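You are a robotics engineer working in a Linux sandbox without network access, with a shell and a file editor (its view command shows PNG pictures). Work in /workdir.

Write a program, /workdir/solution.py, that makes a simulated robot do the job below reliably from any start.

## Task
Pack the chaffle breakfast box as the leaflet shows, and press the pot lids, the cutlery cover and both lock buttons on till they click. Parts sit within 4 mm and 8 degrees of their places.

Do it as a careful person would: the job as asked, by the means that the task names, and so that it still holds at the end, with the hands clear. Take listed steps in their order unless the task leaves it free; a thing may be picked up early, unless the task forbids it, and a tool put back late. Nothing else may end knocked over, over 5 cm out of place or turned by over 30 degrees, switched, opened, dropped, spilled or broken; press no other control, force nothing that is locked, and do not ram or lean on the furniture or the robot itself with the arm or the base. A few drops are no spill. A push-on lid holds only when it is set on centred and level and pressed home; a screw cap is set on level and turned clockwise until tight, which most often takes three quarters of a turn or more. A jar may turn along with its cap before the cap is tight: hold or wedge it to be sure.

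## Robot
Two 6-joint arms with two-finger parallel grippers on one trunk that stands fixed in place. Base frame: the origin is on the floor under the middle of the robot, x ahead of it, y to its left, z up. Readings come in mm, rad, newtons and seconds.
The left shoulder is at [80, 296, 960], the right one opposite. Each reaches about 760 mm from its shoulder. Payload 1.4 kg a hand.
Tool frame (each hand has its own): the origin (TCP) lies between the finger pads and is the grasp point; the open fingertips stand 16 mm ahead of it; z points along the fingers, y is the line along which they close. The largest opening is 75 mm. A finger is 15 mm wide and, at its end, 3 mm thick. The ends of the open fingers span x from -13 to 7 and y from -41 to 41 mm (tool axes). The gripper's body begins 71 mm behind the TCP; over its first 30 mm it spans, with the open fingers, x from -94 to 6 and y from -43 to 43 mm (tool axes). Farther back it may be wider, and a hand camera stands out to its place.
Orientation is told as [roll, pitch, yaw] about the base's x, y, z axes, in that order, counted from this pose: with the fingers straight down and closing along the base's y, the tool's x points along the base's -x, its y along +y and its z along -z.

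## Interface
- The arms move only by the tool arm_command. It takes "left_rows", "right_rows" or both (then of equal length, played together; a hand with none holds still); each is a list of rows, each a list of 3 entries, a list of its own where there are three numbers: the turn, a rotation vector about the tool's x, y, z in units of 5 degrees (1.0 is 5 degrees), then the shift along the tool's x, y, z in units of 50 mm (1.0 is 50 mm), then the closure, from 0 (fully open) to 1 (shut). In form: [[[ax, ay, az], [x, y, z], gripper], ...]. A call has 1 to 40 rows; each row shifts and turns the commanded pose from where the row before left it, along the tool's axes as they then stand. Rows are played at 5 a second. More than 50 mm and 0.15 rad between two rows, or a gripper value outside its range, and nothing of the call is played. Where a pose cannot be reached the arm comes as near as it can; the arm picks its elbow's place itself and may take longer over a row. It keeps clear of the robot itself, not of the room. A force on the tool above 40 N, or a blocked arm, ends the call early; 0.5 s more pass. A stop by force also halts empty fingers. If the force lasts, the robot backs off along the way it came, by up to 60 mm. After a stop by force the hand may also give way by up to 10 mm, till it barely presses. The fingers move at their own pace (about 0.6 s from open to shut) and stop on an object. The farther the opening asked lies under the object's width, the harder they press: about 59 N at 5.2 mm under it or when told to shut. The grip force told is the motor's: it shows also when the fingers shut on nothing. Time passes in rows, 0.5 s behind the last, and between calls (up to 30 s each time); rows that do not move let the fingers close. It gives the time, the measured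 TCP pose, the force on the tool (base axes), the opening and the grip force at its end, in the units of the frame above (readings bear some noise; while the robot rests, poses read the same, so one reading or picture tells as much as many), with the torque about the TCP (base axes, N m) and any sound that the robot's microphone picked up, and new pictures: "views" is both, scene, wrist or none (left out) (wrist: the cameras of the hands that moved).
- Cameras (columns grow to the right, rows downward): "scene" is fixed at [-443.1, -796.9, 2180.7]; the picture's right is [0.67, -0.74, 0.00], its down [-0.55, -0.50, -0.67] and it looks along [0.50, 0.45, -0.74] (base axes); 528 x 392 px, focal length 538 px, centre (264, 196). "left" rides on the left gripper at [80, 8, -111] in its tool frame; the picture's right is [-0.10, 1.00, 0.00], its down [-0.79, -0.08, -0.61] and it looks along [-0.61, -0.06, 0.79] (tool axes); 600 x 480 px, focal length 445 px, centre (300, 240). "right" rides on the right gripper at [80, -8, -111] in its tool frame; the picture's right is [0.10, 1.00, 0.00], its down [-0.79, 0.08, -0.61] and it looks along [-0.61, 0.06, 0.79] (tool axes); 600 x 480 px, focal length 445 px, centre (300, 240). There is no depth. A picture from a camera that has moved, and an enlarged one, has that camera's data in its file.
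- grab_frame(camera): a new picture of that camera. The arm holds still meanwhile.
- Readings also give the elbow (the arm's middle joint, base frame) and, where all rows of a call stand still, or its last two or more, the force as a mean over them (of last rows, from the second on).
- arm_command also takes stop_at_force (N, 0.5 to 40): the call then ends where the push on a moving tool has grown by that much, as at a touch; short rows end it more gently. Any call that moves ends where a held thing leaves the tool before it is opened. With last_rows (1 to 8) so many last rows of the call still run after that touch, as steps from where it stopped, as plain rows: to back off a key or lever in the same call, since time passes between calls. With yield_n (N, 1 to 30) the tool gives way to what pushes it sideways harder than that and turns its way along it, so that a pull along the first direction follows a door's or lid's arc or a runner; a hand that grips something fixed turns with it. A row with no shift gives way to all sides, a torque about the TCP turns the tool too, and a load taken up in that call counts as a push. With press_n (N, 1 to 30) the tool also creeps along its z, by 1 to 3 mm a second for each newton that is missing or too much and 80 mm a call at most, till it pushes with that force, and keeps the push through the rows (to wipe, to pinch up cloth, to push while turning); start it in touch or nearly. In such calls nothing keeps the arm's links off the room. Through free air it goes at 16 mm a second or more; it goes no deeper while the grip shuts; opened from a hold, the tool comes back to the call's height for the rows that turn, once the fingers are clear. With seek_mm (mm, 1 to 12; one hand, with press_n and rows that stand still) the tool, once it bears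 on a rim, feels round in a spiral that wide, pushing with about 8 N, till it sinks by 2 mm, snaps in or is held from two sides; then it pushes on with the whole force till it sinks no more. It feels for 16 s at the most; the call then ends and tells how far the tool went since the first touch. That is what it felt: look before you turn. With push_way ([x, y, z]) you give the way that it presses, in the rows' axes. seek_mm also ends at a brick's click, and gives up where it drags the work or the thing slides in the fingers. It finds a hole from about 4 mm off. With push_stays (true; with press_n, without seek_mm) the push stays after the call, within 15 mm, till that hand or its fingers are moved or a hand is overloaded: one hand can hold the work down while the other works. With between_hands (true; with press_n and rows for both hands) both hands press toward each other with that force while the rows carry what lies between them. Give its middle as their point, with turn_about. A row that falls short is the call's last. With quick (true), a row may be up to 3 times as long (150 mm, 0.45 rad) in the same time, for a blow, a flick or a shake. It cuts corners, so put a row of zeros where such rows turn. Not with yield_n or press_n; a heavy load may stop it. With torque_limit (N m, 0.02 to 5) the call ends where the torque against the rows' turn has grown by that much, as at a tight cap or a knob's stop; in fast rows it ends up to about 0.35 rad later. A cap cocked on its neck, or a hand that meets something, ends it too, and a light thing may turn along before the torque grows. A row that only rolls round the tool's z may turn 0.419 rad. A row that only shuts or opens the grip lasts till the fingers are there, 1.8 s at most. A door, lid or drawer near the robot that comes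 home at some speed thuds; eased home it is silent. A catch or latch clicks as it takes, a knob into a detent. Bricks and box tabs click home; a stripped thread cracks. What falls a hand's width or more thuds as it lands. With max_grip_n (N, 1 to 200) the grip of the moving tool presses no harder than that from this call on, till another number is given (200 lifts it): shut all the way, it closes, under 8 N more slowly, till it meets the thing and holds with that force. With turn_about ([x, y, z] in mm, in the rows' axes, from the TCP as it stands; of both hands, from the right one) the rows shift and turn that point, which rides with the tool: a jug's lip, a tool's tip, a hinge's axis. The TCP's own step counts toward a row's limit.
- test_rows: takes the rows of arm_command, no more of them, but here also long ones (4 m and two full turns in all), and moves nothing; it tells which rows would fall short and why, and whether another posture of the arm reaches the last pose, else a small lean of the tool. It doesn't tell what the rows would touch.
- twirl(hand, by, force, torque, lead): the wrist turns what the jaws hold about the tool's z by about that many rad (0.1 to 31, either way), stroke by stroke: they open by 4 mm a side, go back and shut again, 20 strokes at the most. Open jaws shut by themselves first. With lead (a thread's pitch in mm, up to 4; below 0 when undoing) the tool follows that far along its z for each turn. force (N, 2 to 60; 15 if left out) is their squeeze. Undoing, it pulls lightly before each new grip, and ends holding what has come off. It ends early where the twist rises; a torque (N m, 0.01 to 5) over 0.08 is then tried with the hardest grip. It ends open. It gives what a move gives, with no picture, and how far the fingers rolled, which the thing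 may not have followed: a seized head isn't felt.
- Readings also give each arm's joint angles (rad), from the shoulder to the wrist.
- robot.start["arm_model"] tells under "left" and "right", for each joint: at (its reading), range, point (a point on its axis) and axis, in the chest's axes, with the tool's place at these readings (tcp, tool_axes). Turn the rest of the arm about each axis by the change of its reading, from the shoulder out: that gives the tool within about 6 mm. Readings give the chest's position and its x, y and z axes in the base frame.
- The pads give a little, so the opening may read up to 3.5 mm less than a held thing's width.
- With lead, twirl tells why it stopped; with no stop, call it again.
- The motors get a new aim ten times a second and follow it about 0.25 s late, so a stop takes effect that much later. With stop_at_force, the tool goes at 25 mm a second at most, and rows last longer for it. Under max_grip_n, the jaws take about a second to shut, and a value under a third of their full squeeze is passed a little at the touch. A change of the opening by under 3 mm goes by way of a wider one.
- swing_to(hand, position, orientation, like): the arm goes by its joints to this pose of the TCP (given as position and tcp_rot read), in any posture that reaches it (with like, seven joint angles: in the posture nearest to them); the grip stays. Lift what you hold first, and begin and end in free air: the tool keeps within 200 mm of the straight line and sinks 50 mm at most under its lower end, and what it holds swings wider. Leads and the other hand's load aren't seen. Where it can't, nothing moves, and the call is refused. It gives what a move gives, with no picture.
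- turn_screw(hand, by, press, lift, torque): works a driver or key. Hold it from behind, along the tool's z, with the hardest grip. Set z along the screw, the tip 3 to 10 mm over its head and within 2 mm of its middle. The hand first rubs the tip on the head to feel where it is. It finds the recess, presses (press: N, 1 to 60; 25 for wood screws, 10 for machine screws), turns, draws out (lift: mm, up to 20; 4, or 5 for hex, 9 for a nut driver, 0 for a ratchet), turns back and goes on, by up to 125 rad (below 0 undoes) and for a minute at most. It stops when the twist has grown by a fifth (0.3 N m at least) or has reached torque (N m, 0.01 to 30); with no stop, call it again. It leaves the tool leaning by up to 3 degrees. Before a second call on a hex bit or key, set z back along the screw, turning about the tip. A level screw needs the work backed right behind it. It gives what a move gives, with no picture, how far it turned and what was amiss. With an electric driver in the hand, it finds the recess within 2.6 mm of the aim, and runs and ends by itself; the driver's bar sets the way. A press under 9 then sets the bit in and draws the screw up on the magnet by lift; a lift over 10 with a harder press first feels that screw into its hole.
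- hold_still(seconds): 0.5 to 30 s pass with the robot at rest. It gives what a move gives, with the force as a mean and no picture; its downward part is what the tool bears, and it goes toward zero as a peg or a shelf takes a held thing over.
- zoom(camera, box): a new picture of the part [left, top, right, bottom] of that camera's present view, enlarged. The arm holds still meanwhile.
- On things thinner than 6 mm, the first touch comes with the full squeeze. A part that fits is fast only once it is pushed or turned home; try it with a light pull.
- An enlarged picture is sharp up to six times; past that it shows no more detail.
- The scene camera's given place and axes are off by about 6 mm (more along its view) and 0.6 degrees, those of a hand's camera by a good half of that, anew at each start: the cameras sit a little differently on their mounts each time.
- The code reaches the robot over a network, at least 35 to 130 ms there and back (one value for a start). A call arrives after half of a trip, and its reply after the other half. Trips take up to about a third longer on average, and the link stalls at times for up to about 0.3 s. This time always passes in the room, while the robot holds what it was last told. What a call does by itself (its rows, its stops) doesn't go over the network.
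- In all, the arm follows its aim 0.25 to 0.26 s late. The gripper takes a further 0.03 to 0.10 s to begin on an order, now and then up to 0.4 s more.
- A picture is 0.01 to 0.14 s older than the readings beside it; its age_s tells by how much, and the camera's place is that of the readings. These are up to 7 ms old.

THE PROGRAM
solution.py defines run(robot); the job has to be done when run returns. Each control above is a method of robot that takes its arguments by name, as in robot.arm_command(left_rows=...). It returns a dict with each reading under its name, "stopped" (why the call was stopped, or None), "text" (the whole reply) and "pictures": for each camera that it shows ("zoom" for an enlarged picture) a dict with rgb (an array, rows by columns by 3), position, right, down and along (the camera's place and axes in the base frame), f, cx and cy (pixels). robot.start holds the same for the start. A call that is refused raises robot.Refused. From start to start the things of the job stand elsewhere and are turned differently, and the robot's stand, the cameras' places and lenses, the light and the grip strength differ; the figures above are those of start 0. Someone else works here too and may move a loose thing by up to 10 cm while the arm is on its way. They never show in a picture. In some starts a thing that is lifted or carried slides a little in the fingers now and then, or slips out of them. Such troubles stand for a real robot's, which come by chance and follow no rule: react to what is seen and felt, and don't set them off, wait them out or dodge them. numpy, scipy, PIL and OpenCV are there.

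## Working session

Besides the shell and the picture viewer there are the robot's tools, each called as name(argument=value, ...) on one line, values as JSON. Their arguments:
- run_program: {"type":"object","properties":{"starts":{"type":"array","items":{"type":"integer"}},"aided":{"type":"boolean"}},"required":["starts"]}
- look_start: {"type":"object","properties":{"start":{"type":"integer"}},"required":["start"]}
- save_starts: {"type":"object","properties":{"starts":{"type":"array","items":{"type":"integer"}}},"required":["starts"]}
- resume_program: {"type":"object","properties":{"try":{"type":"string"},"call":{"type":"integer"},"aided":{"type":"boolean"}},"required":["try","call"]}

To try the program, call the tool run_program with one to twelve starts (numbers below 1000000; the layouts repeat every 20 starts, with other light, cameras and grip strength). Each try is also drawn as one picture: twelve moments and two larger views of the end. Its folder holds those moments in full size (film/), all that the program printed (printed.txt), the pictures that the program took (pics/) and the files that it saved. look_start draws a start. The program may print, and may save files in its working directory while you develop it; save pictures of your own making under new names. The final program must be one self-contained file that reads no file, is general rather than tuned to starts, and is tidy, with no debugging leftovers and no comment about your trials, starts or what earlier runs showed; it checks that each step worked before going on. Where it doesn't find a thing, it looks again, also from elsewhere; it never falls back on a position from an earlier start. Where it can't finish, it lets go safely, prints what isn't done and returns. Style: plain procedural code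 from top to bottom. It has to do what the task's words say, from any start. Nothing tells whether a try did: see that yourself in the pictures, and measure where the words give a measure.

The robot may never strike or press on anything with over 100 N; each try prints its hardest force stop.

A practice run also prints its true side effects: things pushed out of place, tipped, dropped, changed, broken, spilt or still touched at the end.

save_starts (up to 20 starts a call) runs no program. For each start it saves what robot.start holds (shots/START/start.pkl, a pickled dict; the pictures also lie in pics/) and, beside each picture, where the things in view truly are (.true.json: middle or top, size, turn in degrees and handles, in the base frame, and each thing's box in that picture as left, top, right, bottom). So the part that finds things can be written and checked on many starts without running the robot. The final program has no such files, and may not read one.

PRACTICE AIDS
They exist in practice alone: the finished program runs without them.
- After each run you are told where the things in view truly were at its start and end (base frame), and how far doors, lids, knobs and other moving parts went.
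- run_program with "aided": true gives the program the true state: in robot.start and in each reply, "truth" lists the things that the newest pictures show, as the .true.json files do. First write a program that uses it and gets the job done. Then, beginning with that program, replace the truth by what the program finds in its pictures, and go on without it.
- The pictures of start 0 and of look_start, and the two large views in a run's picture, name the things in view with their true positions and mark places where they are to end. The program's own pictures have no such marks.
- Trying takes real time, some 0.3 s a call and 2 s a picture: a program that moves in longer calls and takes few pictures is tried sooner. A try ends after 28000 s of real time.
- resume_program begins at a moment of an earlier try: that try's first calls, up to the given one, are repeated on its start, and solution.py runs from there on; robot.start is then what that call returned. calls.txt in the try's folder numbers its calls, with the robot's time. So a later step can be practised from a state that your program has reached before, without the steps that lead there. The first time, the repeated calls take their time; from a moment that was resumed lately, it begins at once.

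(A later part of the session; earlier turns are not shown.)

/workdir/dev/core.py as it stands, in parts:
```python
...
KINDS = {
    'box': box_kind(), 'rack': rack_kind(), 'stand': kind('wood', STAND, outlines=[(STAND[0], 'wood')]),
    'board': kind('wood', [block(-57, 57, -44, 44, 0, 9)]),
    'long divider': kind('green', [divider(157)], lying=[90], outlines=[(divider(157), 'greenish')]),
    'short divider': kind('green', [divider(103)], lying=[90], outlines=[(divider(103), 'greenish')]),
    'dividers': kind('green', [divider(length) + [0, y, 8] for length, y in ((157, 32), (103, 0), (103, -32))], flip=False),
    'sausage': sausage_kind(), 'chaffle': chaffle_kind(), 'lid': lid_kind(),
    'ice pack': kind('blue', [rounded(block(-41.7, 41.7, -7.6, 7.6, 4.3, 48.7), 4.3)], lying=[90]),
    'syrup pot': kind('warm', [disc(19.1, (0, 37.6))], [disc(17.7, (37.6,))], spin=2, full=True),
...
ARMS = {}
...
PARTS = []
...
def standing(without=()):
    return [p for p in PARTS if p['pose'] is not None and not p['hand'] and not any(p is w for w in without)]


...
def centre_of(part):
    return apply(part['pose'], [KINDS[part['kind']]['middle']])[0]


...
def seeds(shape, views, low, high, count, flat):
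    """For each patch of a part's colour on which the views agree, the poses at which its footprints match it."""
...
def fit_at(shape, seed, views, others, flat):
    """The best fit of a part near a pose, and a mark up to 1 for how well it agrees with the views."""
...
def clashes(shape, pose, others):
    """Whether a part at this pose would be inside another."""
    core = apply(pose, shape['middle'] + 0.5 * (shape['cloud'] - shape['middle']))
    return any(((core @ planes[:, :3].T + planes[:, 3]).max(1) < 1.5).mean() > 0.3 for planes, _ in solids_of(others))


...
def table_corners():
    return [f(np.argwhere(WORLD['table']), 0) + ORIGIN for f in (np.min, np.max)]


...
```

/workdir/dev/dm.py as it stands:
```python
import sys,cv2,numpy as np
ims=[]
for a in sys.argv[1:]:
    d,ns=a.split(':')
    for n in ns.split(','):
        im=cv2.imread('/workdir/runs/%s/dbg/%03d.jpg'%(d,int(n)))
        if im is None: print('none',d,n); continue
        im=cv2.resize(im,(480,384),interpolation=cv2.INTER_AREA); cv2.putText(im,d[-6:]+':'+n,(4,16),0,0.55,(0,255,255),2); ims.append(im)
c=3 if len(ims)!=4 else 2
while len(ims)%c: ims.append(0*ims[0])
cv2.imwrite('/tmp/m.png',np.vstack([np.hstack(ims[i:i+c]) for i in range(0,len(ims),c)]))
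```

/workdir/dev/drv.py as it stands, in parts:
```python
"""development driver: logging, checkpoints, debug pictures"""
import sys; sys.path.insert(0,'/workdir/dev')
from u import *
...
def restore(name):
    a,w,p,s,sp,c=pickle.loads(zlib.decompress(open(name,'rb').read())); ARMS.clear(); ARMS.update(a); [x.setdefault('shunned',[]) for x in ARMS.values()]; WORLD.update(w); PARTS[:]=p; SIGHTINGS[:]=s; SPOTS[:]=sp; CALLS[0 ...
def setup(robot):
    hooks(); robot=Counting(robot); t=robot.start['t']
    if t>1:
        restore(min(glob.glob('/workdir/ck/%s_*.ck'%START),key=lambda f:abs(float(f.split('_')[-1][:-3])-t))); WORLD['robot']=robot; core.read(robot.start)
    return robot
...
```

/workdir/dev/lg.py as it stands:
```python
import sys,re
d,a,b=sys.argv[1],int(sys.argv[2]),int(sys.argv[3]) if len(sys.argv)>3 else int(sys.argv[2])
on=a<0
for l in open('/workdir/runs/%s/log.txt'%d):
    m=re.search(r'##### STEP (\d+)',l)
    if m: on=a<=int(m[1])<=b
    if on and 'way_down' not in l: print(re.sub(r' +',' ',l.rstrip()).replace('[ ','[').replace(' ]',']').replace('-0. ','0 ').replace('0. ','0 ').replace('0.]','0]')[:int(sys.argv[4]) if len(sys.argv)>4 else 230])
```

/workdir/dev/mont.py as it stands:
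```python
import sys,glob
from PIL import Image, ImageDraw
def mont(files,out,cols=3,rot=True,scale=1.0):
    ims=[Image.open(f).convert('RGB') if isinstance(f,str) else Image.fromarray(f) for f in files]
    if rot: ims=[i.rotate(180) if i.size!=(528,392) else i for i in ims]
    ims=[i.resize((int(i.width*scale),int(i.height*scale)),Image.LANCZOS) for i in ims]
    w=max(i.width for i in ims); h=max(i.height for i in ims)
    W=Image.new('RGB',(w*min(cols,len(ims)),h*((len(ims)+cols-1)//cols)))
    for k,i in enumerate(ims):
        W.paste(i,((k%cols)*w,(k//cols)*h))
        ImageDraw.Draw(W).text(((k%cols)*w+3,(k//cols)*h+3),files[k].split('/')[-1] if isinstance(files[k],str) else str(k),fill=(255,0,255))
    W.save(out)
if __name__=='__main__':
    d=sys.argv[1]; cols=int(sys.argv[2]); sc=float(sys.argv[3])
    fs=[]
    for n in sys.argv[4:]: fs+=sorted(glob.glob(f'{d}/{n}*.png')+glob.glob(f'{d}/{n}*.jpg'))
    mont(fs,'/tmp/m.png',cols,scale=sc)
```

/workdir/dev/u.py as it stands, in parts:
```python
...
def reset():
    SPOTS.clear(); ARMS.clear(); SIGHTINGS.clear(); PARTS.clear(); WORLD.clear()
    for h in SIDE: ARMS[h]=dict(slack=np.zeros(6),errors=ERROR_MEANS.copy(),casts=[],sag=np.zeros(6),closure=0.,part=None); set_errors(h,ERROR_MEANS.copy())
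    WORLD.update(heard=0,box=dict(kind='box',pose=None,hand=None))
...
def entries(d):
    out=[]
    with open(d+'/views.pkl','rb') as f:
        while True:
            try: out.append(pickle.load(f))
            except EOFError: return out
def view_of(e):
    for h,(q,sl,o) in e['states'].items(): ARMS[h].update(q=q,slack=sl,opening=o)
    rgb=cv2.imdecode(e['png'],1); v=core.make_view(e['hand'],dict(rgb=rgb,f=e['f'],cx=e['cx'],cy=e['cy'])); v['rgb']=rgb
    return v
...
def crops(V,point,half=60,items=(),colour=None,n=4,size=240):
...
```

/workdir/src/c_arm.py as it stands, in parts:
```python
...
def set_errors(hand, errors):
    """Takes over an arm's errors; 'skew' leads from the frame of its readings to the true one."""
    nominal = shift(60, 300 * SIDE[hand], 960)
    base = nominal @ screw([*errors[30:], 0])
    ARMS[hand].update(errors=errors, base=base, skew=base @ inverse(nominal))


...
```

```bash
cd /workdir; python3 dev/lg.py 030_start53 6 11 180 | grep -v -E "settle|CHECKP"
```

```text
 882.6 c586 p128 ##### STEP 6 chaffle
 882.6 c586 p128 grab left chaffle [400 386. 767.] mark 16.76 which 0 span 13 lean7 roll1 at [-3. 0 46.] slant [0 0 0]
 887.7 c589 p129 observe chaffle s0.96 d[0.6 0.4 -1.1 -1. 0 0] warp [0 -0.1 -0.3 -0.1 0 0]
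 891.9 c593 p129 lower -> [9. 0] left -0.86 F [1. 0 -0] xy [-1. 0]
 894.6 c595 p129 grab -> opening 12.40
 896.1 c597 p130 set_down left chaffle [430 3. 743.] drop 0.00 lean1 roll0
 908.2 c602 p132 observe box s0.85 d[0.6 0.2 0 0 0 -0.2] chaffle s0.92 d[-0.5 -0.8 0.7 -0.9 0.3 -0.2] warp [0.4 0.2 0.1 0.1 -0.1 -0]
 921.1 c615 p132 lower -> [13. 8. -3.5] left -0.99 F [-2. 1. 2.] xy [-0.3 0.2]
 924.2 c620 p134 observe box s0.81 d[0.1 -0.1 0 0 0 -0.1] chaffle s0.92 d[0.1 0.2 -0.1 0 0 -0.2] warp [0.3 0 0.3 0 -0.2 0.1]
 924.2 c620 p134 seat_error -> chaffle [0.3 0 -0.1] 0.16
 926.4 c621 p134 ##### STEP 7 chaffle
 926.4 c621 p134 grab left chaffle [436. 155. 769.] mark 17.20 which 0 span 13 lean2 roll1 at [3. 0 46.] slant [0 0 0]
 932.4 c624 p135 observe chaffle s0.81 d[-1.4 -1.4 -1.1 -0.1 0.1 -0.4] warp [0.1 -0.1 -0.3 0 0 -0]
 936.0 c627 p135 lower -> [8.6 0] left 0.75 F [-1. 0 1.] xy [0.6 -0.3]
 938.8 c629 p135 grab -> opening 12.60
 940.4 c631 p136 set_down left chaffle [403. 5. 743.] drop 0.00 lean0 roll0
 948.5 c635 p138 observe box s0.84 d[-0.4 -0.1 0 0 0 -0.1] chaffle s0.93 d[0.1 0.5 1.7 0.6 1.5 -0.3] warp [0.2 -0.4 0.4 0 -0.1 0.1]
 955.6 c641 p138 lower -> [13. 8. -3.5] left -1.42 F [0 -1. 3.] xy [0.3 0.1]
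 962.8 c647 p140 observe box s0.81 d[0.6 -0.8 0 0 0.1 0.2] chaffle s0.96 d[1. 0.8 -0.2 0.3 -0.1 -0] warp [0.1 -0.4 0.4 0.1 -0.3 0]
 962.8 c647 p140 seat_error -> chaffle [0.5 1.6 -0.3] 0.41
 965.0 c648 p140 ##### STEP 8 chaffle
 965.0 c648 p140 grab left chaffle [499. 146. 768.] mark 17.31 which 0 span 13 lean2 roll1 at [4. 0 41.] slant [0 0 0]
 969.3 c651 p141 observe chaffle s0.63 d[-0.8 -0.3 0.2 -0.7 0 -0.7] warp [0.1 0 0 0.1 0 -0]
 969.3 c651 p141 recover !!! the chaffle is not where it was [29.3, 27.9]
 969.3 c651 p141 look_for chaffle
 979.5 c661 p146 look_for -> [499. 146. 769.] [-0.03 0.02 1.]
 979.5 c661 p146 seat_error -> chaffle [125.1 138.6 2.7] 3.39
 979.5 c661 p146 grab left chaffle [499. 146. 769.] mark 17.00 which 0 span 13 lean4 roll1 at [3. 0 43.] slant [0 0 0]
 985.8 c664 p147 observe chaffle s0.86 d[-0.2 0.5 0.2 -1.1 0 -0.7] warp [0 0.1 0.1 0.1 0 0]
 991.2 c669 p147 lower -> [9.9 0] left -0.51 F [0 0 0] xy [-0.9 -0.1]
 994.1 c671 p147 grab -> opening 12.30
 995.6 c673 p148 set_down left chaffle [374. 7. 743.] drop 0.00 lean5 roll0
1012.0 c679 p150 observe box s0.85 d[-0.3 0.1 0 0 0 -0.2] chaffle s0.93 d[-0.5 1. -0.1 0.9 -1.3 -0.4] warp [0.5 -0.5 0.2 -0.1 -0.1 -0]
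1021.7 c688 p150 lower -> [13. 8. -3.5] left -0.58 F [0 0 3.] xy [0.9 -0.8]
1026.7 c694 p152 observe box s0.81 d[-0.2 -0.1 0 0 0 0] chaffle s0.95 d[-0.5 -0.5 -0.4 0.3 0 0.2] warp [0.6 -0.5 0.2 0 -0.3 0]
1026.7 c694 p152 seat_error -> chaffle [0.6 -0.7 -0.4] 0.31
1028.8 c695 p152 ##### STEP 9 chaffle
1028.8 c695 p152 grab left chaffle [582. 291. 763.] mark 16.52 which 0 span 13 lean14 roll0 at [-5. 0 40] slant [0 0 0]
1036.5 c698 p153 observe chaffle s0.97 d[0.6 0.4 -0.5 -0.5 0 -1.2] warp [0 0 -0.1 0 0 0]
1039.8 c701 p153 lower -> [11.8 0] left -0.36 F [3. 0 0] xy [1.3 0.9]
1044.2 c705 p153 grab -> opening 12.30
1045.7 c707 p154 set_down left chaffle [346. 10 743.] drop 0.00 lean14 roll0
1055.2 c711 p156 observe box s0.85 d[0.2 0.8 0 0 0 0.2] chaffle s0.82 d[0.5 -0.2 0.3 -0.6 -0.7 0.6] warp [0.1 -0.1 0.3 0 0 -0.1]
1060.6 c715 p156 lower -> [13. 8. -3.5] left -0.70 F [0 -1. 4.] xy [-0.3 0.2]
1063.8 c720 p158 observe box s0.80 d[0.4 0 0 0 0 -0.1] chaffle s0.74 d[-0.5 0.4 0.1 0.1 0 -0.4] warp [0.4 0.1 0.1 -0.1 -0.1 -0.1]
1063.8 c720 p158 seat_error -> chaffle [0.4 0.7 0] 0.32
1066.3 c721 p158 ##### STEP 10 syrup pot
1066.3 c721 p158 grab right syrup pot [325. -245. 759.] mark 16.18 which 0 span 38 lean16 roll0 at [9. 0 36.] slant [0 0 0]
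1071.4 c724 p159 observe syrup pot s1.00 d[1.4 1. -0.4 -0.1 -0.1 -0.1] warp [-0.2 -0.1 -0.9 0 0.1 -0]
1075.6 c728 p159 lower -> [9.5 0] left -1.78 F [0 1. 2.] xy [0.5 0.8]
1077.8 c730 p159 grab -> opening 36.80
1079.3 c732 p160 set_down right syrup pot [435. -84. 743.] drop 0.00 lean16 roll0
1090.4 c737 p162 observe box s0.77 d[-1.3 -0.9 0 0 0 0.1] syrup pot s0.90 d[0.2 0.1 0 0 0.3 0] warp [0.6 -0.1 -0.5 0 -0.2 0]
1096.9 c742 p162 lower -> [5. 0 -3.5] left -0.28 F [3. 2. 5.] xy [0.3 0.9]
1100.1 c747 p164 observe box s0.68 d[0.6 0.2 0 0 0 -0.1] syrup pot s0.87 d[-0.1 -0.5 0 0 0 -1.4] warp [0 -0.3 0.1 0 0 0.1]
1100.1 c747 p164 seat_error -> syrup pot [0.3 0.9 -0] 0.87
1104.0 c748 p164 ##### STEP 11 cheese pot
1104.0 c748 p164 grab left cheese pot [408. 193. 759.] mark 14.37 which 0 span 38 lean28 roll0 at [-9. 0 34.] slant [0 0 0]
1109.8 c751 p165 observe cheese pot s0.22 d[0 0 0 0 0 0] warp [0 0 0 0 0 0]
1109.8 c751 p165 recover !!! the cheese pot is not where it was [59.4, 42.5]
1109.8 c751 p165 look_for cheese pot
1118.6 c759 p169 find_anyhow -> cheese pot []
1173.1 c790 p184 find_anyhow -> cheese pot []
1231.1 c820 p199 find_anyhow -> cheese pot []
1231.1 c820 p199 recover !!! the cheese pot is not to be seen [59.4, 42.5]
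1231.1 c820 p199 look_for cheese pot
1282.7 c852 p215 find_anyhow -> cheese pot []
1345.9 c884 p231 find_anyhow -> cheese pot [(array([493., 137., 735.]), array([0.27, 0.71, 0.65]))]
1345.9 c884 p231 look_for -> [491. 123. 747.] [0.27 0.71 0.65]
1345.9 c884 p231 seat_error -> cheese pot [61.4 257.9 -14.7] 49.65
1345.9 c884 p231 grab left cheese pot [491. 123. 747.] mark 7.39 which 0 span 38 lean79 roll46 at [-10 0 32.] slant [0 0 0]
1357.5 c887 p232 observe cheese pot s0.50 d[2.7 -1.2 0.3 -0.6 -1.6 -1.4] warp [0 -0.2 0 0 0 -0]
1362.9 c892 p232 lower -> [13.8 0] left -0.94 F [0 0 1.] xy [0.1 -0.1]
1365.6 c894 p232 grab -> opening 36.00
1367.3 c896 p233 set_down left cheese pot [345. -250 740] drop 0.00 lean52 roll0
1376.3 c899 p234 observe cheese pot s0.71 d[0.5 1.8 -3.9 2.1 -0.9 -0.1] warp [0 0 0 0 0 -0]
1385.9 c909 p234 lower -> [-3.5] left -3.18 F [1. -1. 2.] xy [1.4 -3.2]
1389.1 c912 p234 grab right cheese pot [345. -250 759.] mark 16.43 which 0 span 38 lean0 roll0 at [1. 0 36.] slant [0 0 0]
1397.9 c916 p235 observe cheese pot s0.13 d[0 0 0 0 0 0] warp [0 0 0 0 0 -0]
1397.9 c916 p235 recover !!! the cheese pot is not where it was [48.5, 55.7]
1397.9 c916 p235 look_for cheese pot
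1405.8 c924 p239 find_anyhow -> cheese pot [(array([441., -116., 780]), array([-0.46, 0.33, 0.82]))]
1405.8 c924 p239 look_for -> [452. -117. 795.] [-0.46 0.33 0.82]
1405.8 c924 p239 seat_error -> cheese pot [22.6 17.7 33.4] 34.64
1405.8 c924 p239 grab right cheese pot [452. -117. 795.] mark 11.88 which 0 span 38 lean63 roll19 at [3. 0 39.] slant [0 0 0]
1414.4 c927 p240 observe box s0.79 d[-1.2 0.6 0 0 0 0.1] cheese pot s0.20 d[1.1 0.7 0.4 0 0 0.1] warp [0.2 -0.3 0.2 0.1 0 -0]
1414.4 c927 p240 recover !!! the cheese pot is not where it was [48.5, 44.0]
1414.4 c927 p240 look_for box
1429.0 c937 p245 find_again -> box True [399. -50 779.] -95.25
1429.0 c937 p245 refit_riders -> (True, -19)
1429.0 c937 p245 look_for -> [399. -50 779.] [0 0 1.]
1429.0 c937 p245 look_for cheese pot
1439.8 c947 p250 look_for -> [294. -14. 759.] [0 0 1.]
1439.8 c947 p250 seat_error -> cheese pot [-135.4 120.4 -3.3] 1.65
1439.8 c947 p250 grab right cheese pot [294. -14. 759.] mark 16.00 which 0 span 38 lean1 roll0 at [3. 0 33.] slant [0 0 0]
1450.8 c951 p251 observe cheese pot s0.95 d[-0.8 0.5 -0.2 0 0 0.6] warp [0.1 0 -0.6 0 0 0]
1455.8 c956 p251 lower -> [10.8 0] left -1.15 F [2. 0 0] xy [-0.5 -0.9]
1457.8 c958 p251 grab -> opening 36.30
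1459.9 c960 p252 set_down right cheese pot [430 -135. 743.] drop 0.00 lean0 roll0
1468.6 c964 p254 observe box s0.79 d[0.2 0.3 0 0 -0.1 -0] cheese pot s0.88 d[-0.5 -0.1 0.1 0 0.1 0.2] warp [0 0.1 0 0 -0.3 -0]
1477.2 c972 p254 lower -> [5. 0 -3.5] left -0.64 F [-1. 0 4.] xy [0.1 0.5]
1482.5 c978 p256 observe box s0.77 d[-0.2 -0.1 0 0 0 0] cheese pot s0.86 d[-0.2 0 -0.3 0 0 -0.3] warp [0.2 0.2 0 0 -0.2 -0]
1482.5 c978 p256 seat_error -> cheese pot [-0.1 -0.1 -0.4] 0.21
```

```bash
cd /workdir; python3 dev/lg.py 030_start53 -1 0 180 | grep -v -E "settle|CHECKP|lower" | head -40; python3 dev/dm.py 030_start53:164,231,232,234,250 030_start79:119,125,131,143
```

```text
 5.9 c4 p0 find_box
 8.3 c6 p1 find_box -> [548. -83. 740]
 124.1 c73 p33 ##### STEP 0 long divider
 124.1 c73 p33 box_goal -> [549. -96.] [399. -46.] ['syrup pot', 'pot lid', 'pot lid', 'button']
 124.1 c73 p33 grab right syrup pot [311. -23. 759.] mark 16.02 which 0 span 38 lean3 roll0 at [-4. 0 27.] slant [0 0 0]
 132.4 c76 p34 observe syrup pot s0.97 d[-0.8 1.4 -0.5 0 0 0.7] warp [0.1 0.1 -1.2 0 0 0]
 140.3 c84 p34 grab -> opening 36.40
 141.7 c86 p35 set_down right syrup pot [325. -245. 740] drop 0.00 lean3 roll0
 144.9 c88 p36 observe syrup pot s0.81 d[-0.6 -0.7 1. -0.5 0.1 0.1] warp [0 0 0 0 0 0]
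 150.8 c93 p36 grab left pot lid [414. 37. 745.] mark 15.35 which 0 span 45 lean5 roll0 at [1. 0 17.] slant [0 0 0]
 156.0 c96 p37 observe pot lid s0.96 d[-1.3 0.9 -0.4 0 0 -0.2] warp [0 0.1 -0.9 0 0 -0]
 161.6 c101 p37 grab -> opening 44.00
 163.1 c103 p38 set_down left pot lid [505. 365. 740] drop 0.00 lean5 roll0
 167.1 c105 p39 observe pot lid s0.87 d[-0.5 0.4 -0.5 -0.1 -0.3 -0] warp [0 0 0 0 0 -0]
 172.8 c110 p39 grab right pot lid [406. -202. 745.] mark 15.26 which 0 span 45 lean12 roll0 at [5. 0 17.] slant [0 0 0]
 177.9 c113 p40 observe pot lid s0.99 d[-0.5 0.1 -0.5 0 0.1 -0.7] warp [-0.3 0 -1.2 0 -0.1 -0]
 183.7 c118 p40 grab -> opening 43.50
 185.2 c120 p41 set_down right pot lid [325. -520 740] drop 0.00 lean12 roll0
 189.0 c122 p42 observe pot lid s1.00 d[1.5 0.4 0.7 0 0.7 0.1] warp [0 0 0 0 0 0]
 195.0 c127 p42 grab right button [339. -158. 747.] mark 16.10 which 0 span 20 lean1 roll0 at [-3. 0 18.] slant [0 0 0]
 201.3 c130 p43 observe button s0.91 d[-0.9 -1.4 -0.2 0 0 -0.4] warp [0 0.1 -0.5 0 0 -0]
 207.3 c136 p43 grab -> opening 18.50
 208.9 c138 p44 set_down right button [430 -330 740] drop -0.00 lean1 roll0
 212.2 c140 p45 observe button snan d[1.3 -0.3 -1.5 -0.2 -0.6 0] warp [0 0 0 0 0 0]
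 217.9 c145 p45 grab right box [549. -96. 779.] mark 9.21 which 1 span 10 lean2 roll0 at [2. -78. 42.] slant [0 0 0]
 223.4 c148 p46 observe box s0.85 d[0.1 -0.5 -0.1 -0.3 0 0.1] warp [0 0 -0.2 0.2 0 0]
 231.9 c156 p46 grab -> opening 9.80
 231.9 c156 p46 drag box [-38.2 -153.4 -0.7 0 0 0] lean2 roll0
 239.9 c161 p46 drag -> [399. -46. 779.]
 241.4 c163 p47 observe box s0.78 d[2.8 1.9 0 0.1 -0.1 -0.9] warp [-0.2 0.1 -0.1 0 -0.1 -0]
 241.4 c163 p47 grab left short divider [687. 128. 775.] mark 2.74 which 0 span 13 UNSOUND lean32 roll32 at [4. 0 51.] slant [32. 0 5.]
 250.3 c166 p48 observe stand s0.78 d[0.5 0.1 0 0 0 -0.1] short divider s0.99 d[0.5 0.1 -0.1 0.2 0 -0] warp [0 -0.5 -0.8 -0.2 -0.1 -0]
 262.7 c176 p48 grab -> opening 2.40
 263.5 c177 p48 drag stand [5.9 -44.2 0 0 0 15.2] lean33 roll33
 270.5 c182 p48 drag -> [686. 122. 752.]
 270.5 c182 p48 look_for stand
 292.4 c193 p53 find_again -> stand True [685. 122. 752.] -80.89
 292.4 c193 p53 refit_riders -> (np.False_, -7) (np.False_, 9) (np.False_, 9)
 292.4 c193 p53 look_for -> [685. 122. 752.] [0 0 1.]
 292.4 c193 p53 grab left short divider [649. 117. 774.] mark 7.03 which 0 span 3 lean46 roll9 at [-10 0 58.] slant [0 0 0]
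```

View /tmp/m.png

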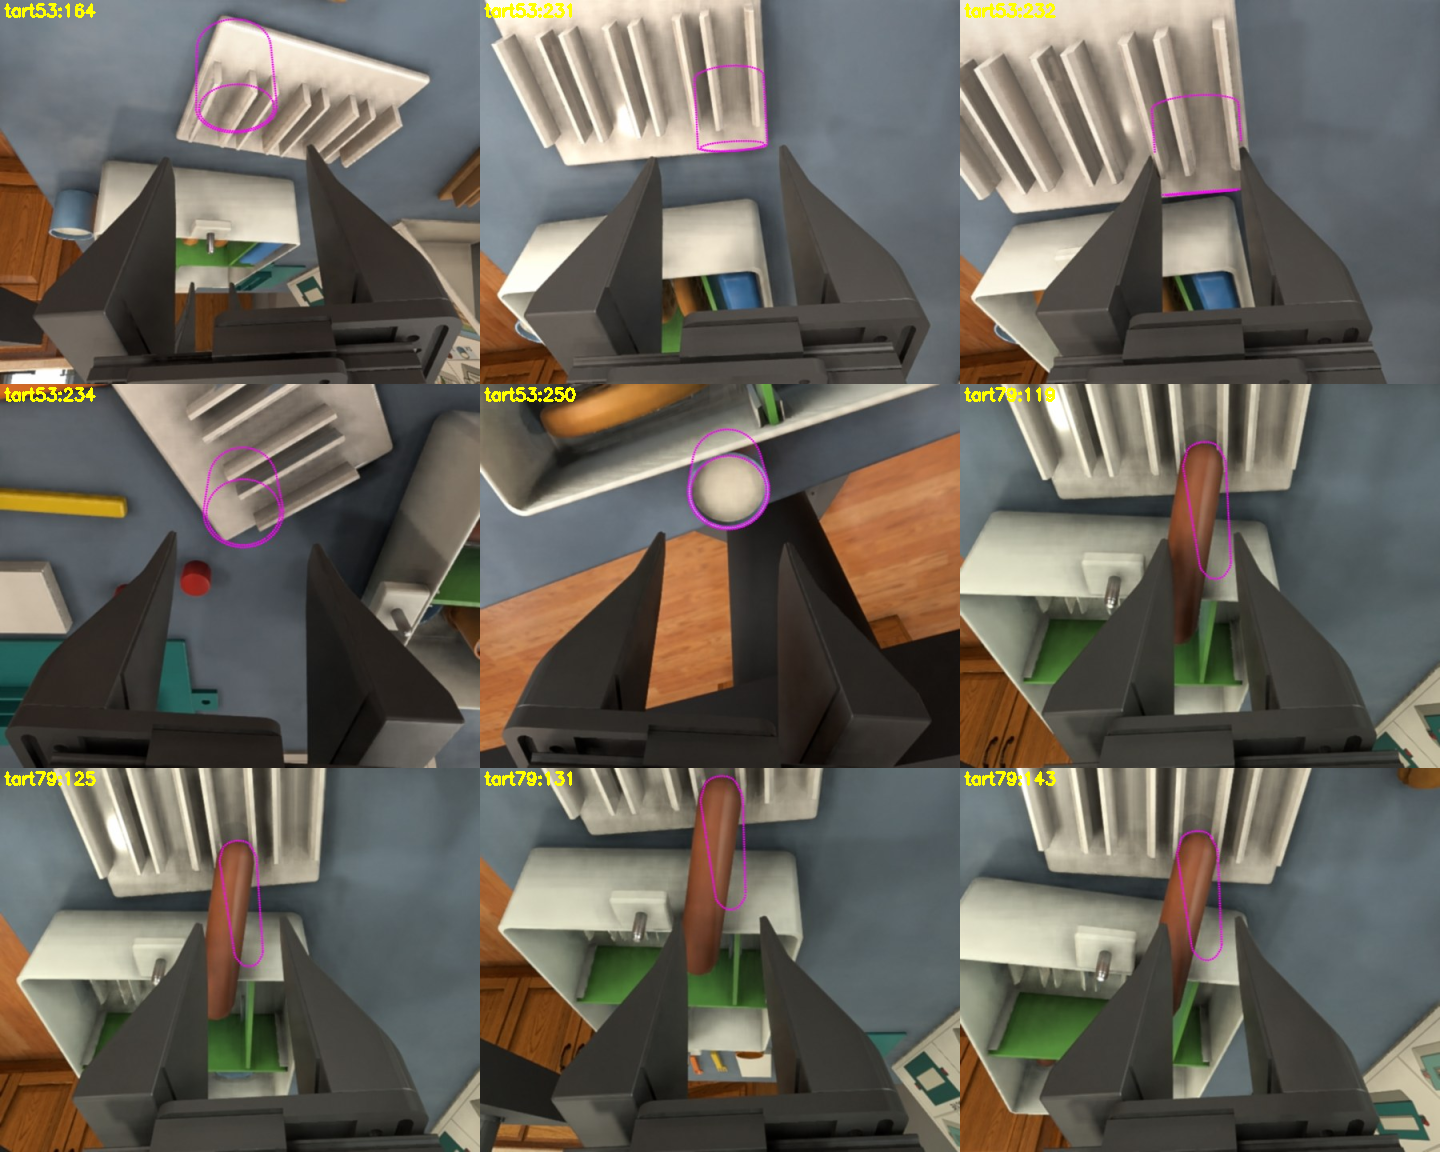

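```bash
cd /workdir; sed -n '/^def alone/,/^def calibrate/p' src/e_vision.py | head -5; grep -n "^def " src/e_vision.py src/f_looking.py; sed -n '/^def hunting_maps/,/^def camera_model/p' src/e_vision.py | head -75; sed -n '/^def survey/,/^def begin/p' src/f_looking.py
```

```text
def alone(view):
    """The view as a frame of its own, without the doubt about its pose."""
    return [{**view, 'slop': np.zeros((6, 6))}]


src/e_vision.py:4:def colour_tables():
src/e_vision.py:20:def colour_cast(casts, chroma):
src/e_vision.py:33:def make_view(hand, picture):
src/e_vision.py:48:def spread_at(pose, mm, degrees):
src/e_vision.py:53:def pose_view(view):
src/e_vision.py:66:def take(hand):
src/e_vision.py:70:def colour_map(view, colour):
src/e_vision.py:74:def lookup(image, u):
src/e_vision.py:80:def pixels(view, points):
src/e_vision.py:85:def paint(view, solids):
src/e_vision.py:99:def solids_of(parts):
src/e_vision.py:103:def outline(view, pose, shape, blockers, spacing=5):
src/e_vision.py:132:def linearised(view, pose, points):
src/e_vision.py:140:def edges(view, u, points, reach):
src/e_vision.py:164:def track(shape, pose, views, prior, reaches=(8, 5, 3, 2, 2), blockers=(), centre=None):
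src/e_vision.py:203:def overlap(view, maps, shape, poses):
src/e_vision.py:225:def hunting_maps(view, shape, blockers=()):
src/e_vision.py:230:def hunt(shape, poses, views, maps, spread, rounds=6, keep=12):
src/e_vision.py:243:def on_plane(view, u, z):
src/e_vision.py:271:def camera_model(hand, q, slack):
src/e_vision.py:279:def calibrate(rounds=3):
src/e_vision.py:311:def note_sightings(view, fits):
src/e_vision.py:320:def alone(view):
src/e_vision.py:325:def search_box(view, near=None, blockers=()):
src/f_looking.py:7:def camera_choices(hand, targets, distances, maps, count=1500):
src/f_looking.py:22:def planned_view(hand, q):
src/f_looking.py:29:def in_sight(hand, q, points):
src/f_looking.py:38:def effort(hand, q):
src/f_looking.py:42:def look_from(hand, choices, maps):
src/f_looking.py:53:def note_box(view, fit, elsewhere):
src/f_looking.py:61:def find_box():
src/f_looking.py:76:def calibrate_arm(hand, wanted=9):
src/f_looking.py:99:def survey(low, high, times=2):
src/f_looking.py:125:def begin(robot):
def hunting_maps(view, shape, blockers=()):
    colour = np.max([colour_map(view, name) for name in set(shape['colour'].split('+'))], 0)
    return np.pad(colour, 1), view['free'] * np.pad(1 - paint(view, blockers), 1)


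def hunt(shape, poses, views, maps, spread, rounds=6, keep=12):
    """Improves candidate poses by trial; the columns of spread are the moves that are tried."""
    scores = np.zeros(0)
    for turn in range(rounds + 1):
        scores = sum(overlap(view, m, shape, poses) for view, m in zip(views, maps))
        best = np.argsort(-scores)[:keep]
        if turn == rounds:
            return poses[best], scores[best]
        moves = RANDOM.normal(size=(len(best), 20, spread.shape[1])) @ spread.T * 0.65 ** turn
        moves[:, 0] = 0
        poses = (poses[best, None] @ screw(moves.reshape(-1, 6)).reshape(len(best), 20, 4, 4)).reshape(-1, 4, 4)


def on_plane(view, u, z):
    """The points at height z that pixels show."""
    rays = np.c_[(np.reshape(u, (-1, 2)) - view['centre']) / view['f'], np.ones(np.size(u) // 2)] @ view['pose'][:3, :3].T
    eye = view['pose'][:3, 3]
    return eye + rays * ((z - eye[2]) / np.minimum(rays[:, 2], -0.05))[:, None]


# ---------------------------------------------------------------- calibrating on the box

# An arm's errors: its camera's mount, the four terms of error_terms for each joint, and the place of its base.
ERROR_UNITS = np.r_[np.ones(3), np.full(27, DEG), np.ones(3), DEG, DEG]
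ERROR_MEANS = ERROR_UNITS * np.r_[0, 0, 0, -0.3, 0, 0,
                                  0, 0.2, 0, 0, 0, 0,
                                  0, 0.035, 0.02, 0.33, 0.25, 0,
                                  -0.085, 0, 0, 0, -0.03, -0.05,
                                  0, 0, 0, 0.05, 0.115, 0,
                                  0, 0, -2.9, 0, -0.75]
ERROR_SIGMAS = ERROR_UNITS * np.r_[2.3, 2.3, 4.3, 0.2, 0.15, 0.27,
                                   0.4, 0.15, 0.25, 2.3, 1.1, 2.5,
                                   0.01, 0.01, 0.012, 0.05, 0.25, 0.01,
                                   0.03, 0.012, 0.012, 0.02, 0.015, 0.012,
                                   0.01, 0.03, 0.01, 0.03, 0.035, 0.01,
                                   10, 2, 1.5, 0.23, 0.21]
JOINT_NOISE = np.array([0.05, 0.03, 0.03, 0.03, 0.03, 0.03]) * DEG
SIGHTINGS = []
SPOTS = []


def camera_model(hand, q, slack):
def survey(low, high, times=2):
    """Pictures from the free hands that show each spot of a stretch of the table so many times."""
    maps, views = relief(), []
    x, y = np.meshgrid(np.arange(low[0], high[0], 30), np.arange(low[1], high[1], 30))
    spots = np.c_[x.ravel(), y.ravel(), np.full(x.size, TABLE + 15)]
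    need = np.full(len(spots), float(times))
    hands = [hand for hand in SIDE if not ARMS[hand]['part']]
    for hand in hands:
        own = spots[:, 1] * SIDE[hand] > (-150 if len(hands) > 1 else -400)
        q = camera_choices(hand, spots[own], (330, 500), maps, 2500) if own.any() else []
        if not len(q):
            continue
        seen, rays = in_sight(hand, q, spots)
        seen = seen * np.clip((620 - norm(rays)) / 120, 0, 1) * np.clip((-unit(rays)[..., 2] - 0.42) / 0.2, 0, 1)
        share = np.where((spots[:, 1] * SIDE[hand] > -40) | (hand == hands[-1]), 1, 0.1)
        while len(views) < 24:
            gain = np.minimum(seen, need) @ share
            if gain.max() < min(22, 0.12 * len(spots)):
                break
            views.append(look_from(hand, q[np.argsort(-gain / (1 + 0.15 * effort(hand, q)))], maps))
            alike = norm(q - true_joints(hand))
            need = np.maximum(need - seen[alike.argmin()], 0)
            seen[alike < 0.5] = 0
    return views


def begin(robot):
```

```bash
cd /workdir; ls ck | grep -E "^53_" | head -3; cat > /tmp/a3.py <<'E'
import sys; sys.path.insert(0,'/workdir/dev')
from u import *
import u, drv, glob
s=sys.argv[1]
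reset(); drv.restore(sorted(glob.glob('/workdir/ck/%s_*.ck'%s.split('start')[1]),key=lambda f:float(f.split('_')[-1][:-3]))[0])
for h,a in ARMS.items(): set_errors(h,a['errors'])
for p in PARTS: print(p['kind'],None if p['pose'] is None else centre_of(p).round(),end='; ')
E=entries('runs/'+s); n=[e['tag'] for e in E].index('work'); print(n)
V=[view_of(e) for e in E[n-14:n]]
low,high=table_corners()
PARTS[:]=[p for p in PARTS if p['kind'] in('box','stand','long divider','short divider','lid','ice pack')]
for name in ('rack','cover','board','cheese pot'):
    shape=KINDS[name]; fits=[]
    for seed in seeds(shape,V,low-40,high+40,7,True):
        pose,mark=fit_at(shape,seed[0],V,standing(),True); fits.append((mark,pose))
        print(name,seed[0][:2,3].round(),None if pose is None else pose[:2,3].round(),round(mark,2),pose is not None and clashes(shape,pose,standing()))
    m,p=max(fits,key=lambda f:f[0])
    if m>.4: PARTS.append(dict(kind=name,pose=p,hand=None))
ims=crops(V,(412,-44,770),50,colour='white',n=3)+crops(V,(412,-44,770),50,colour='pale',n=3)+crops(V,(440,150,750),90,colour='white',n=3)
cv2.imwrite('/tmp/m.png',np.vstack([np.hstack(ims[i:i+6]) for i in (0,6,12)])[...,::-1])
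E
python3 /tmp/a3.py 030_start53
```

```text
53_1028.8.ck
53_1066.3.ck
53_1104.0.ck
box [549. -96. 779.]; stand [718. 121. 752.]; lid [ 558. -405.  748.]; ice pack [693. 279. 766.]; rack [452. 154. 751.]; cover [ 428. -459.  746.]; board [404. 292. 744.]; cheese pot [408. 193. 759.]; syrup pot [311. -23. 759.]; fork [ 353. -387.  744.]; spoon [ 297. -376.  744.]; pot lid [414.  37. 745.]; pot lid [ 406. -202.  745.]; button [ 409. -278.  747.]; button [ 339. -158.  747.]; chaffle [400. 386. 767.]; chaffle [582. 291. 763.]; chaffle [436. 155. 769.]; chaffle [499. 146. 768.]; sausage [467. 279. 754.]; sausage [302. 223. 750.]; long divider [750. 114. 775.]; short divider [718. 121. 775.]; short divider [687. 128. 775.]; 33
rack [452. 154.] [452. 156.] 0.45 False
rack [ 428. -479.] [ 430. -473.] 0.19 False
rack [ 428. -440.] [ 419. -440.] 0.22 False
rack [521. -44.] [521. -47.] 0.44 False
rack [ 509. -143.] [ 514. -147.] 0.27 False
rack [ 527. -173.] [ 526. -154.] 0.27 False
rack [ 833. -440.] [ 838. -434.] 0.24 False
cover [ 428. -458.] [ 428. -459.] 0.89 False
cover [ 428. -506.] [ 428. -459.] 0.83 False
cover [ 428. -410.] [ 428. -459.] 0.89 False
cover [554. -14.] [554. -15.] 0.47 False
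cover [497. -62.] [503. -72.] 0.29 False
cover [ 494. -134.] [ 495. -144.] 0.27 False
cover [ 719. -455.] [ 736. -456.] 0.24 False
board [404. 292.] [404. 292.] 0.72 False
board [404. 253.] [404. 292.] 0.73 False
board [404. 331.] [404. 292.] 0.73 False
board [713. 124.] [718. 121.] 0.52 True
board [368. 283.] [390. 288.] 0.27 False
board [677. 133.] None 0.0 False
board [440. 283.] [413. 289.] 0.28 False
cheese pot [464. 133.] [464. 131.] 0.36 False
cheese pot [ 695. -380.] None 0.0 False
cheese pot [ 695. -356.] [ 724. -357.] 0.19 False
cheese pot [404. 157.] [407. 160.] 0.41 False
cheese pot [464. 205.] [471. 189.] 0.29 False
cheese pot [467. 157.] [470. 164.] 0.33 False
cheese pot [410. -44.] [412. -44.] 0.72 False
```

View /tmp/m.png

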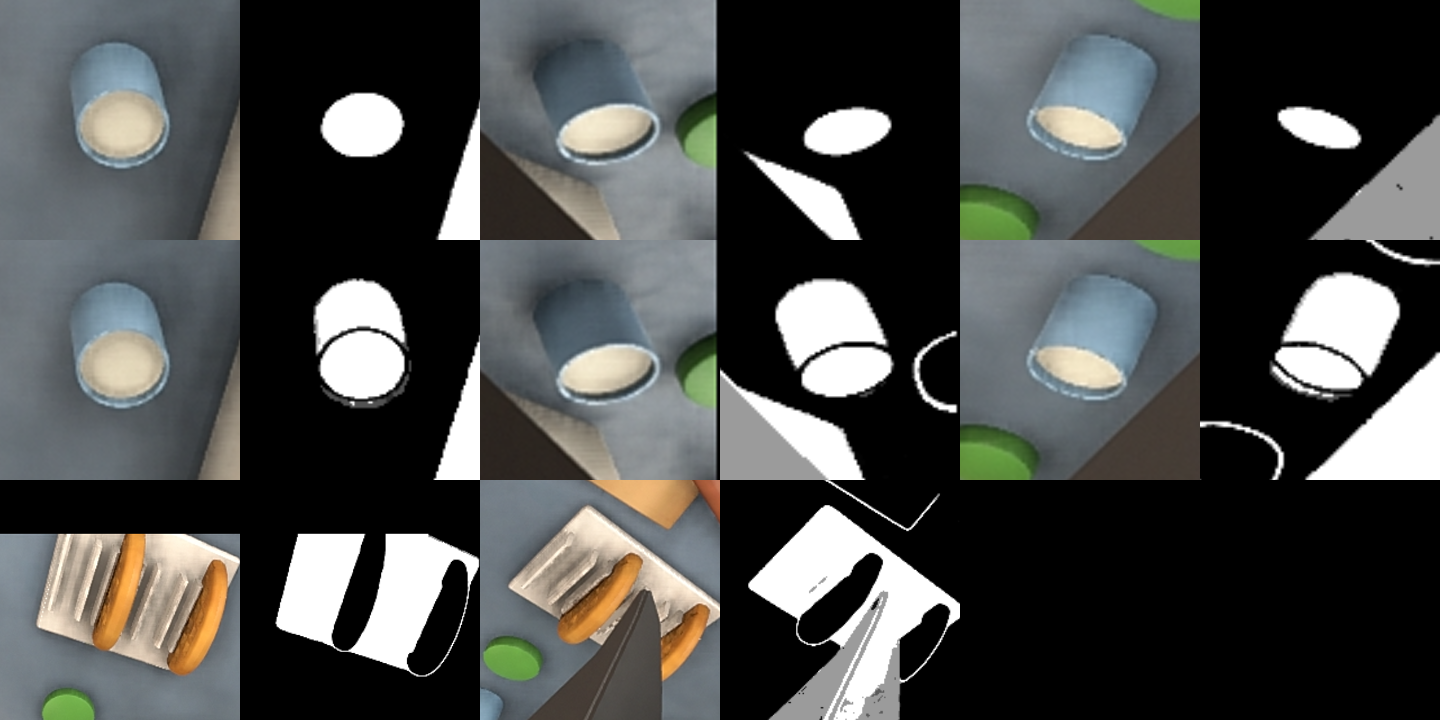

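```bash
cd /workdir; sed -n '/^def edges/,/^def hunting_maps/p' src/e_vision.py; sed -n '/^def hidden/,/^def [a-z]*(/p' src/a_geometry.py | head -24; sed -n '/^def camera_choices/,/^def note_box/p' src/f_looking.py
```

```text
def edges(view, u, points, reach):
    """The way from each point to the likeliest edge along its normal (px), and its weight."""
    n, t = points[:, 3:5], np.arange(-reach - 3, reach + 4)
    line = (u[:, None] + t[:, None] * n[:, None]).astype(np.float32)
    aside = (1.5 * n[:, None, ::-1] * [-1, 1]).astype(np.float32)
    profile = sum(cv2.remap(view['soft'], line + k * aside, None, cv2.INTER_LINEAR, borderMode=cv2.BORDER_REPLICATE)
                  for k in (-1, 0, 1)) / np.float32(192)
    slope = norm(profile[:, 3:-1] - profile[:, 1:-3]) / 2
    g = slope[:, 1:-1]
    score = np.where((g >= slope[:, :-2]) & (g > slope[:, 2:]), np.minimum(g, 8 + 0.1 * g), 0)
    codes = lookup(view['codes'], line)
    belongs = np.ones(g.shape)
    for index in np.unique(points[points[:, 5] >= 0, 5]):
        these = points[:, 5] == index
        p = COLOUR_TABLES[list(COLOURS)[int(index)]][codes[these]]
        inner = np.max([p[:, :-6], p[:, 1:-5], p[:, 2:-4]], 0)
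        belongs[these] = 0.1 + 0.9 * inner * (1 - 0.3 * (p[:, 5:-1] + p[:, 6:]))
    score = score * belongs * np.exp(-(t[3:-3] / reach) ** 2)
    k, i = score.argmax(1), np.arange(len(u))
    before, peak, after = slope[i, k], slope[i, k + 1], slope[i, k + 2]
    way = t[k + 3] + np.clip(0.5 * (before - after) / (before - 2 * peak + after - 1e-9), -0.5, 0.5)
    return way, np.clip((peak - 1) / 3, 0, 1) * (score[i, k] > 0) * np.minimum(1, 2.5 * belongs[i, k])


def track(shape, pose, views, prior, reaches=(8, 5, 3, 2, 2), blockers=(), centre=None):
    """Fits a part's outlines to the edges in the views. The prior holds it near the centre pose.

    Each view may be off by its own slop. Returns the pose, the information that the pictures give about it,
    the share of the outline that lies on edges, the number of points that were to be seen,
    and for each view by itself its information and its pull on the pose.
    """
    centre = pose if centre is None else centre
    apart = np.zeros((len(views), 6))
    for turn, reach in enumerate(reaches):
        if turn % 3 == 0:
            sets = [outline(view, pose @ screw(v), shape, list(blockers)) for view, v in zip(views, apart)]
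        local, found = adjoint(inverse(pose)), []
        for k, (view, points) in enumerate(zip(views, sets)):
            if len(points) > 3:
                u, J = linearised(view, pose @ screw(apart[k]), points)
                found.append((k, J, *edges(view, u, points, reach), local @ view['slop'] @ local.T))
        if not found:
            return pose, np.zeros((6, 6)), 0., 0, []
        offset, before, step = unscrew(inverse(centre) @ pose), apart.copy(), np.zeros(6)
        for width in (0.7, 0.35, 0.25, 0.25):
            terms, evidence = [], []
            for k, J, way, weight, slop in found:
                w = weight / (1 + ((way - J @ (step + apart[k] - before[k])) / (reach * width)) ** 2) / (0.6 * reach) ** 2
                H = J.T @ (J * w[:, None])
                evidence.append((views[k], H, J.T @ (w * way) + H @ before[k]))
                terms.append(np.linalg.solve(np.eye(6) + H @ slop, np.c_[H, evidence[-1][2]]))
            information, pull = np.sum(terms, 0)[:, :6], np.sum(terms, 0)[:, 6]
            step = np.linalg.solve(information + prior, pull - prior @ offset)
            for (k, *_, slop), term in zip(found, terms):
                apart[k] = slop @ (term[:, 6] - term[:, :6] @ step)
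        pose = pose @ screw(step)
    fits = np.concatenate([weight * (abs(way - J @ (step + apart[k] - before[k])) < 1.2) for k, J, way, weight, _ in found])
    return pose, information, fits.mean(), len(fits), [(view, H, pull - H @ step) for view, H, pull in evidence]


COMPASS = np.float32([np.cos(np.arange(20) * np.pi / 10), np.sin(np.arange(20) * np.pi / 10)])


def overlap(view, maps, shape, poses):
    """How well a part at each pose fills a patch of its colour and ends where that ends."""
    colour, seen = maps
    X = apply(inverse(view['pose']) @ poses, shape['hull'])
    u = pixels(view, X).astype(np.float32)
    each = np.arange(len(u))[:, None]
    corners = u[each, (u @ COMPASS).argmax(1)]
    sides = np.roll(corners, -1, 1) - corners
    length = norm(sides) + 1e-6
    done = np.cumsum(length, 1)
    s = (np.arange(28, dtype=np.float32) + 0.5) / 28 * done[:, -1:]
    k = (done[:, None] < s[..., None]).sum(2)
    along = sides[each, k] / length[each, k, None]
    rim = corners[each, k] + along * (s - done[each, k] + length[each, k])[..., None]
    middle, out = rim.mean(1, keepdims=True), along[..., ::-1] * np.float32([1, -1])
    total = 0.
    for scale, margin, gain in ((0.3, 0, 0.25), (0.65, 0, 0.35), (0.92, 0, 0.4), (1.03, 2.5, -0.35), (1.14, 4, -0.25)):
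        p = middle + (rim - middle) * scale + out * margin + 1
        total = total + gain * (lookup(seen, p) * (lookup(colour, p) - (0.3 if gain > 0 else 0))).mean(1)
    return np.where(X[..., 2].min(1) > 30, total, 0)


def hunting_maps(view, shape, blockers=()):
def hidden(points, eye, solids):
    """Which points the solids hide from the eye."""
    if not len(points):
        return np.zeros(0, bool)
    length = norm(eye - points)
    rays = (eye - points) / length[:, None]
    ends = np.c_[np.vstack([points.min(0), points.max(0), eye])]
    low, high = ends.min(0) - 12, ends.max(0) + 12
    near = [planes for planes, corners in solids if (corners.max(0) > low).all() and (corners.min(0) < high).all()]
    if not near:
        return np.zeros(len(points), bool)
    starts = np.cumsum([0] + [len(p) for p in near[:-1]])
    planes = np.vstack(near)
    slope = planes[:, :3] @ rays.T
    t = -(planes[:, :3] @ points.T + planes[:, 3:]) / np.where(abs(slope) < 1e-9, 1e-9, slope)
    enter = np.maximum.reduceat(np.where(slope <= -1e-9, t, 0.6), starts)
    leave = np.minimum.reduceat(np.where(slope > -1e-9, t, length), starts)
    return (np.minimum(leave, length) > np.maximum(enter, 0.6)).any(0)

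def camera_choices(hand, targets, distances, maps, count=1500):
    """Joint angles from which the hand's camera has one of the targets in the free part of its picture."""
    targets = np.reshape(targets, (-1, 3))
    targets = targets[RANDOM.integers(len(targets), size=count)]
    toward = np.arctan2(targets[:, 1] - 300 * SIDE[hand], targets[:, 0] - 60)
    yaw, lean, roll, column, row, distance = RANDOM.uniform([-1, -0.35, -1.7, 230, 80, distances[0]],
                                                            [1, 0.9, 1.7, 370, 190, distances[1]], (count, 6)).T
    tools = about(2, toward + yaw) @ about(1, -lean) @ about(2, roll) @ about(1, np.pi)
    spot = apply(mount(hand), unit(np.c_[column - 300, row - 240, np.full(count, FOCAL)]) * distance[:, None])
    tools[:, :3, 3] = targets - (tools[:, :3, :3] @ spot[..., None])[..., 0]
    q = solve_joints(hand, tools)
    q = q[(joint_room(hand, q) > 0.06) & (q[:, 2] > 0.7) & (tools[:, 0, 3] > 190)]
    return q[(headroom(hand, q, maps) > 22) & (body_gap(hand, q) > 5)]


def planned_view(hand, q):
    """The view that the camera would have, without a picture."""
    frames = links(hand, q)
    return dict(hand=hand, pose=frames[6] @ mount(hand), f=FOCAL, centre=np.array([299.5, 239.5]), codes=np.empty((480, 600), bool),
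                robot=arm_solids(hand, frames, ARMS[hand]['opening'], False))


def in_sight(hand, q, points):
    """Which points lie in the picture beside the fingers, and the rays to them, for each set of joint angles."""
    view = planned_view(hand, home(hand))
    free = np.pad(cv2.erode(1 - paint(view, view['robot']), np.ones((15, 15)))[8:-8, 8:-8], 8)
    cameras = links(hand, q)[6] @ mount(hand)
    u = np.clip(pixels(view, apply(inverse(cameras), points)), 0, [599, 479]).astype(int)
    return free[u[..., 1], u[..., 0]] > 0, points - cameras[:, None, :3, 3]


def effort(hand, q):
    return abs(q - true_joints(hand)).max(-1)


def look_from(hand, choices, maps):
    """A picture from the first of the choices that the arm can get to."""
    for q in choices[:6]:
        try:
            travel(hand, q, maps, rest=1)
            return take(hand)
        except Setback:
            pass
    raise Setback(f'the {hand} camera has no place to look from')


def note_box(view, fit, elsewhere):
```

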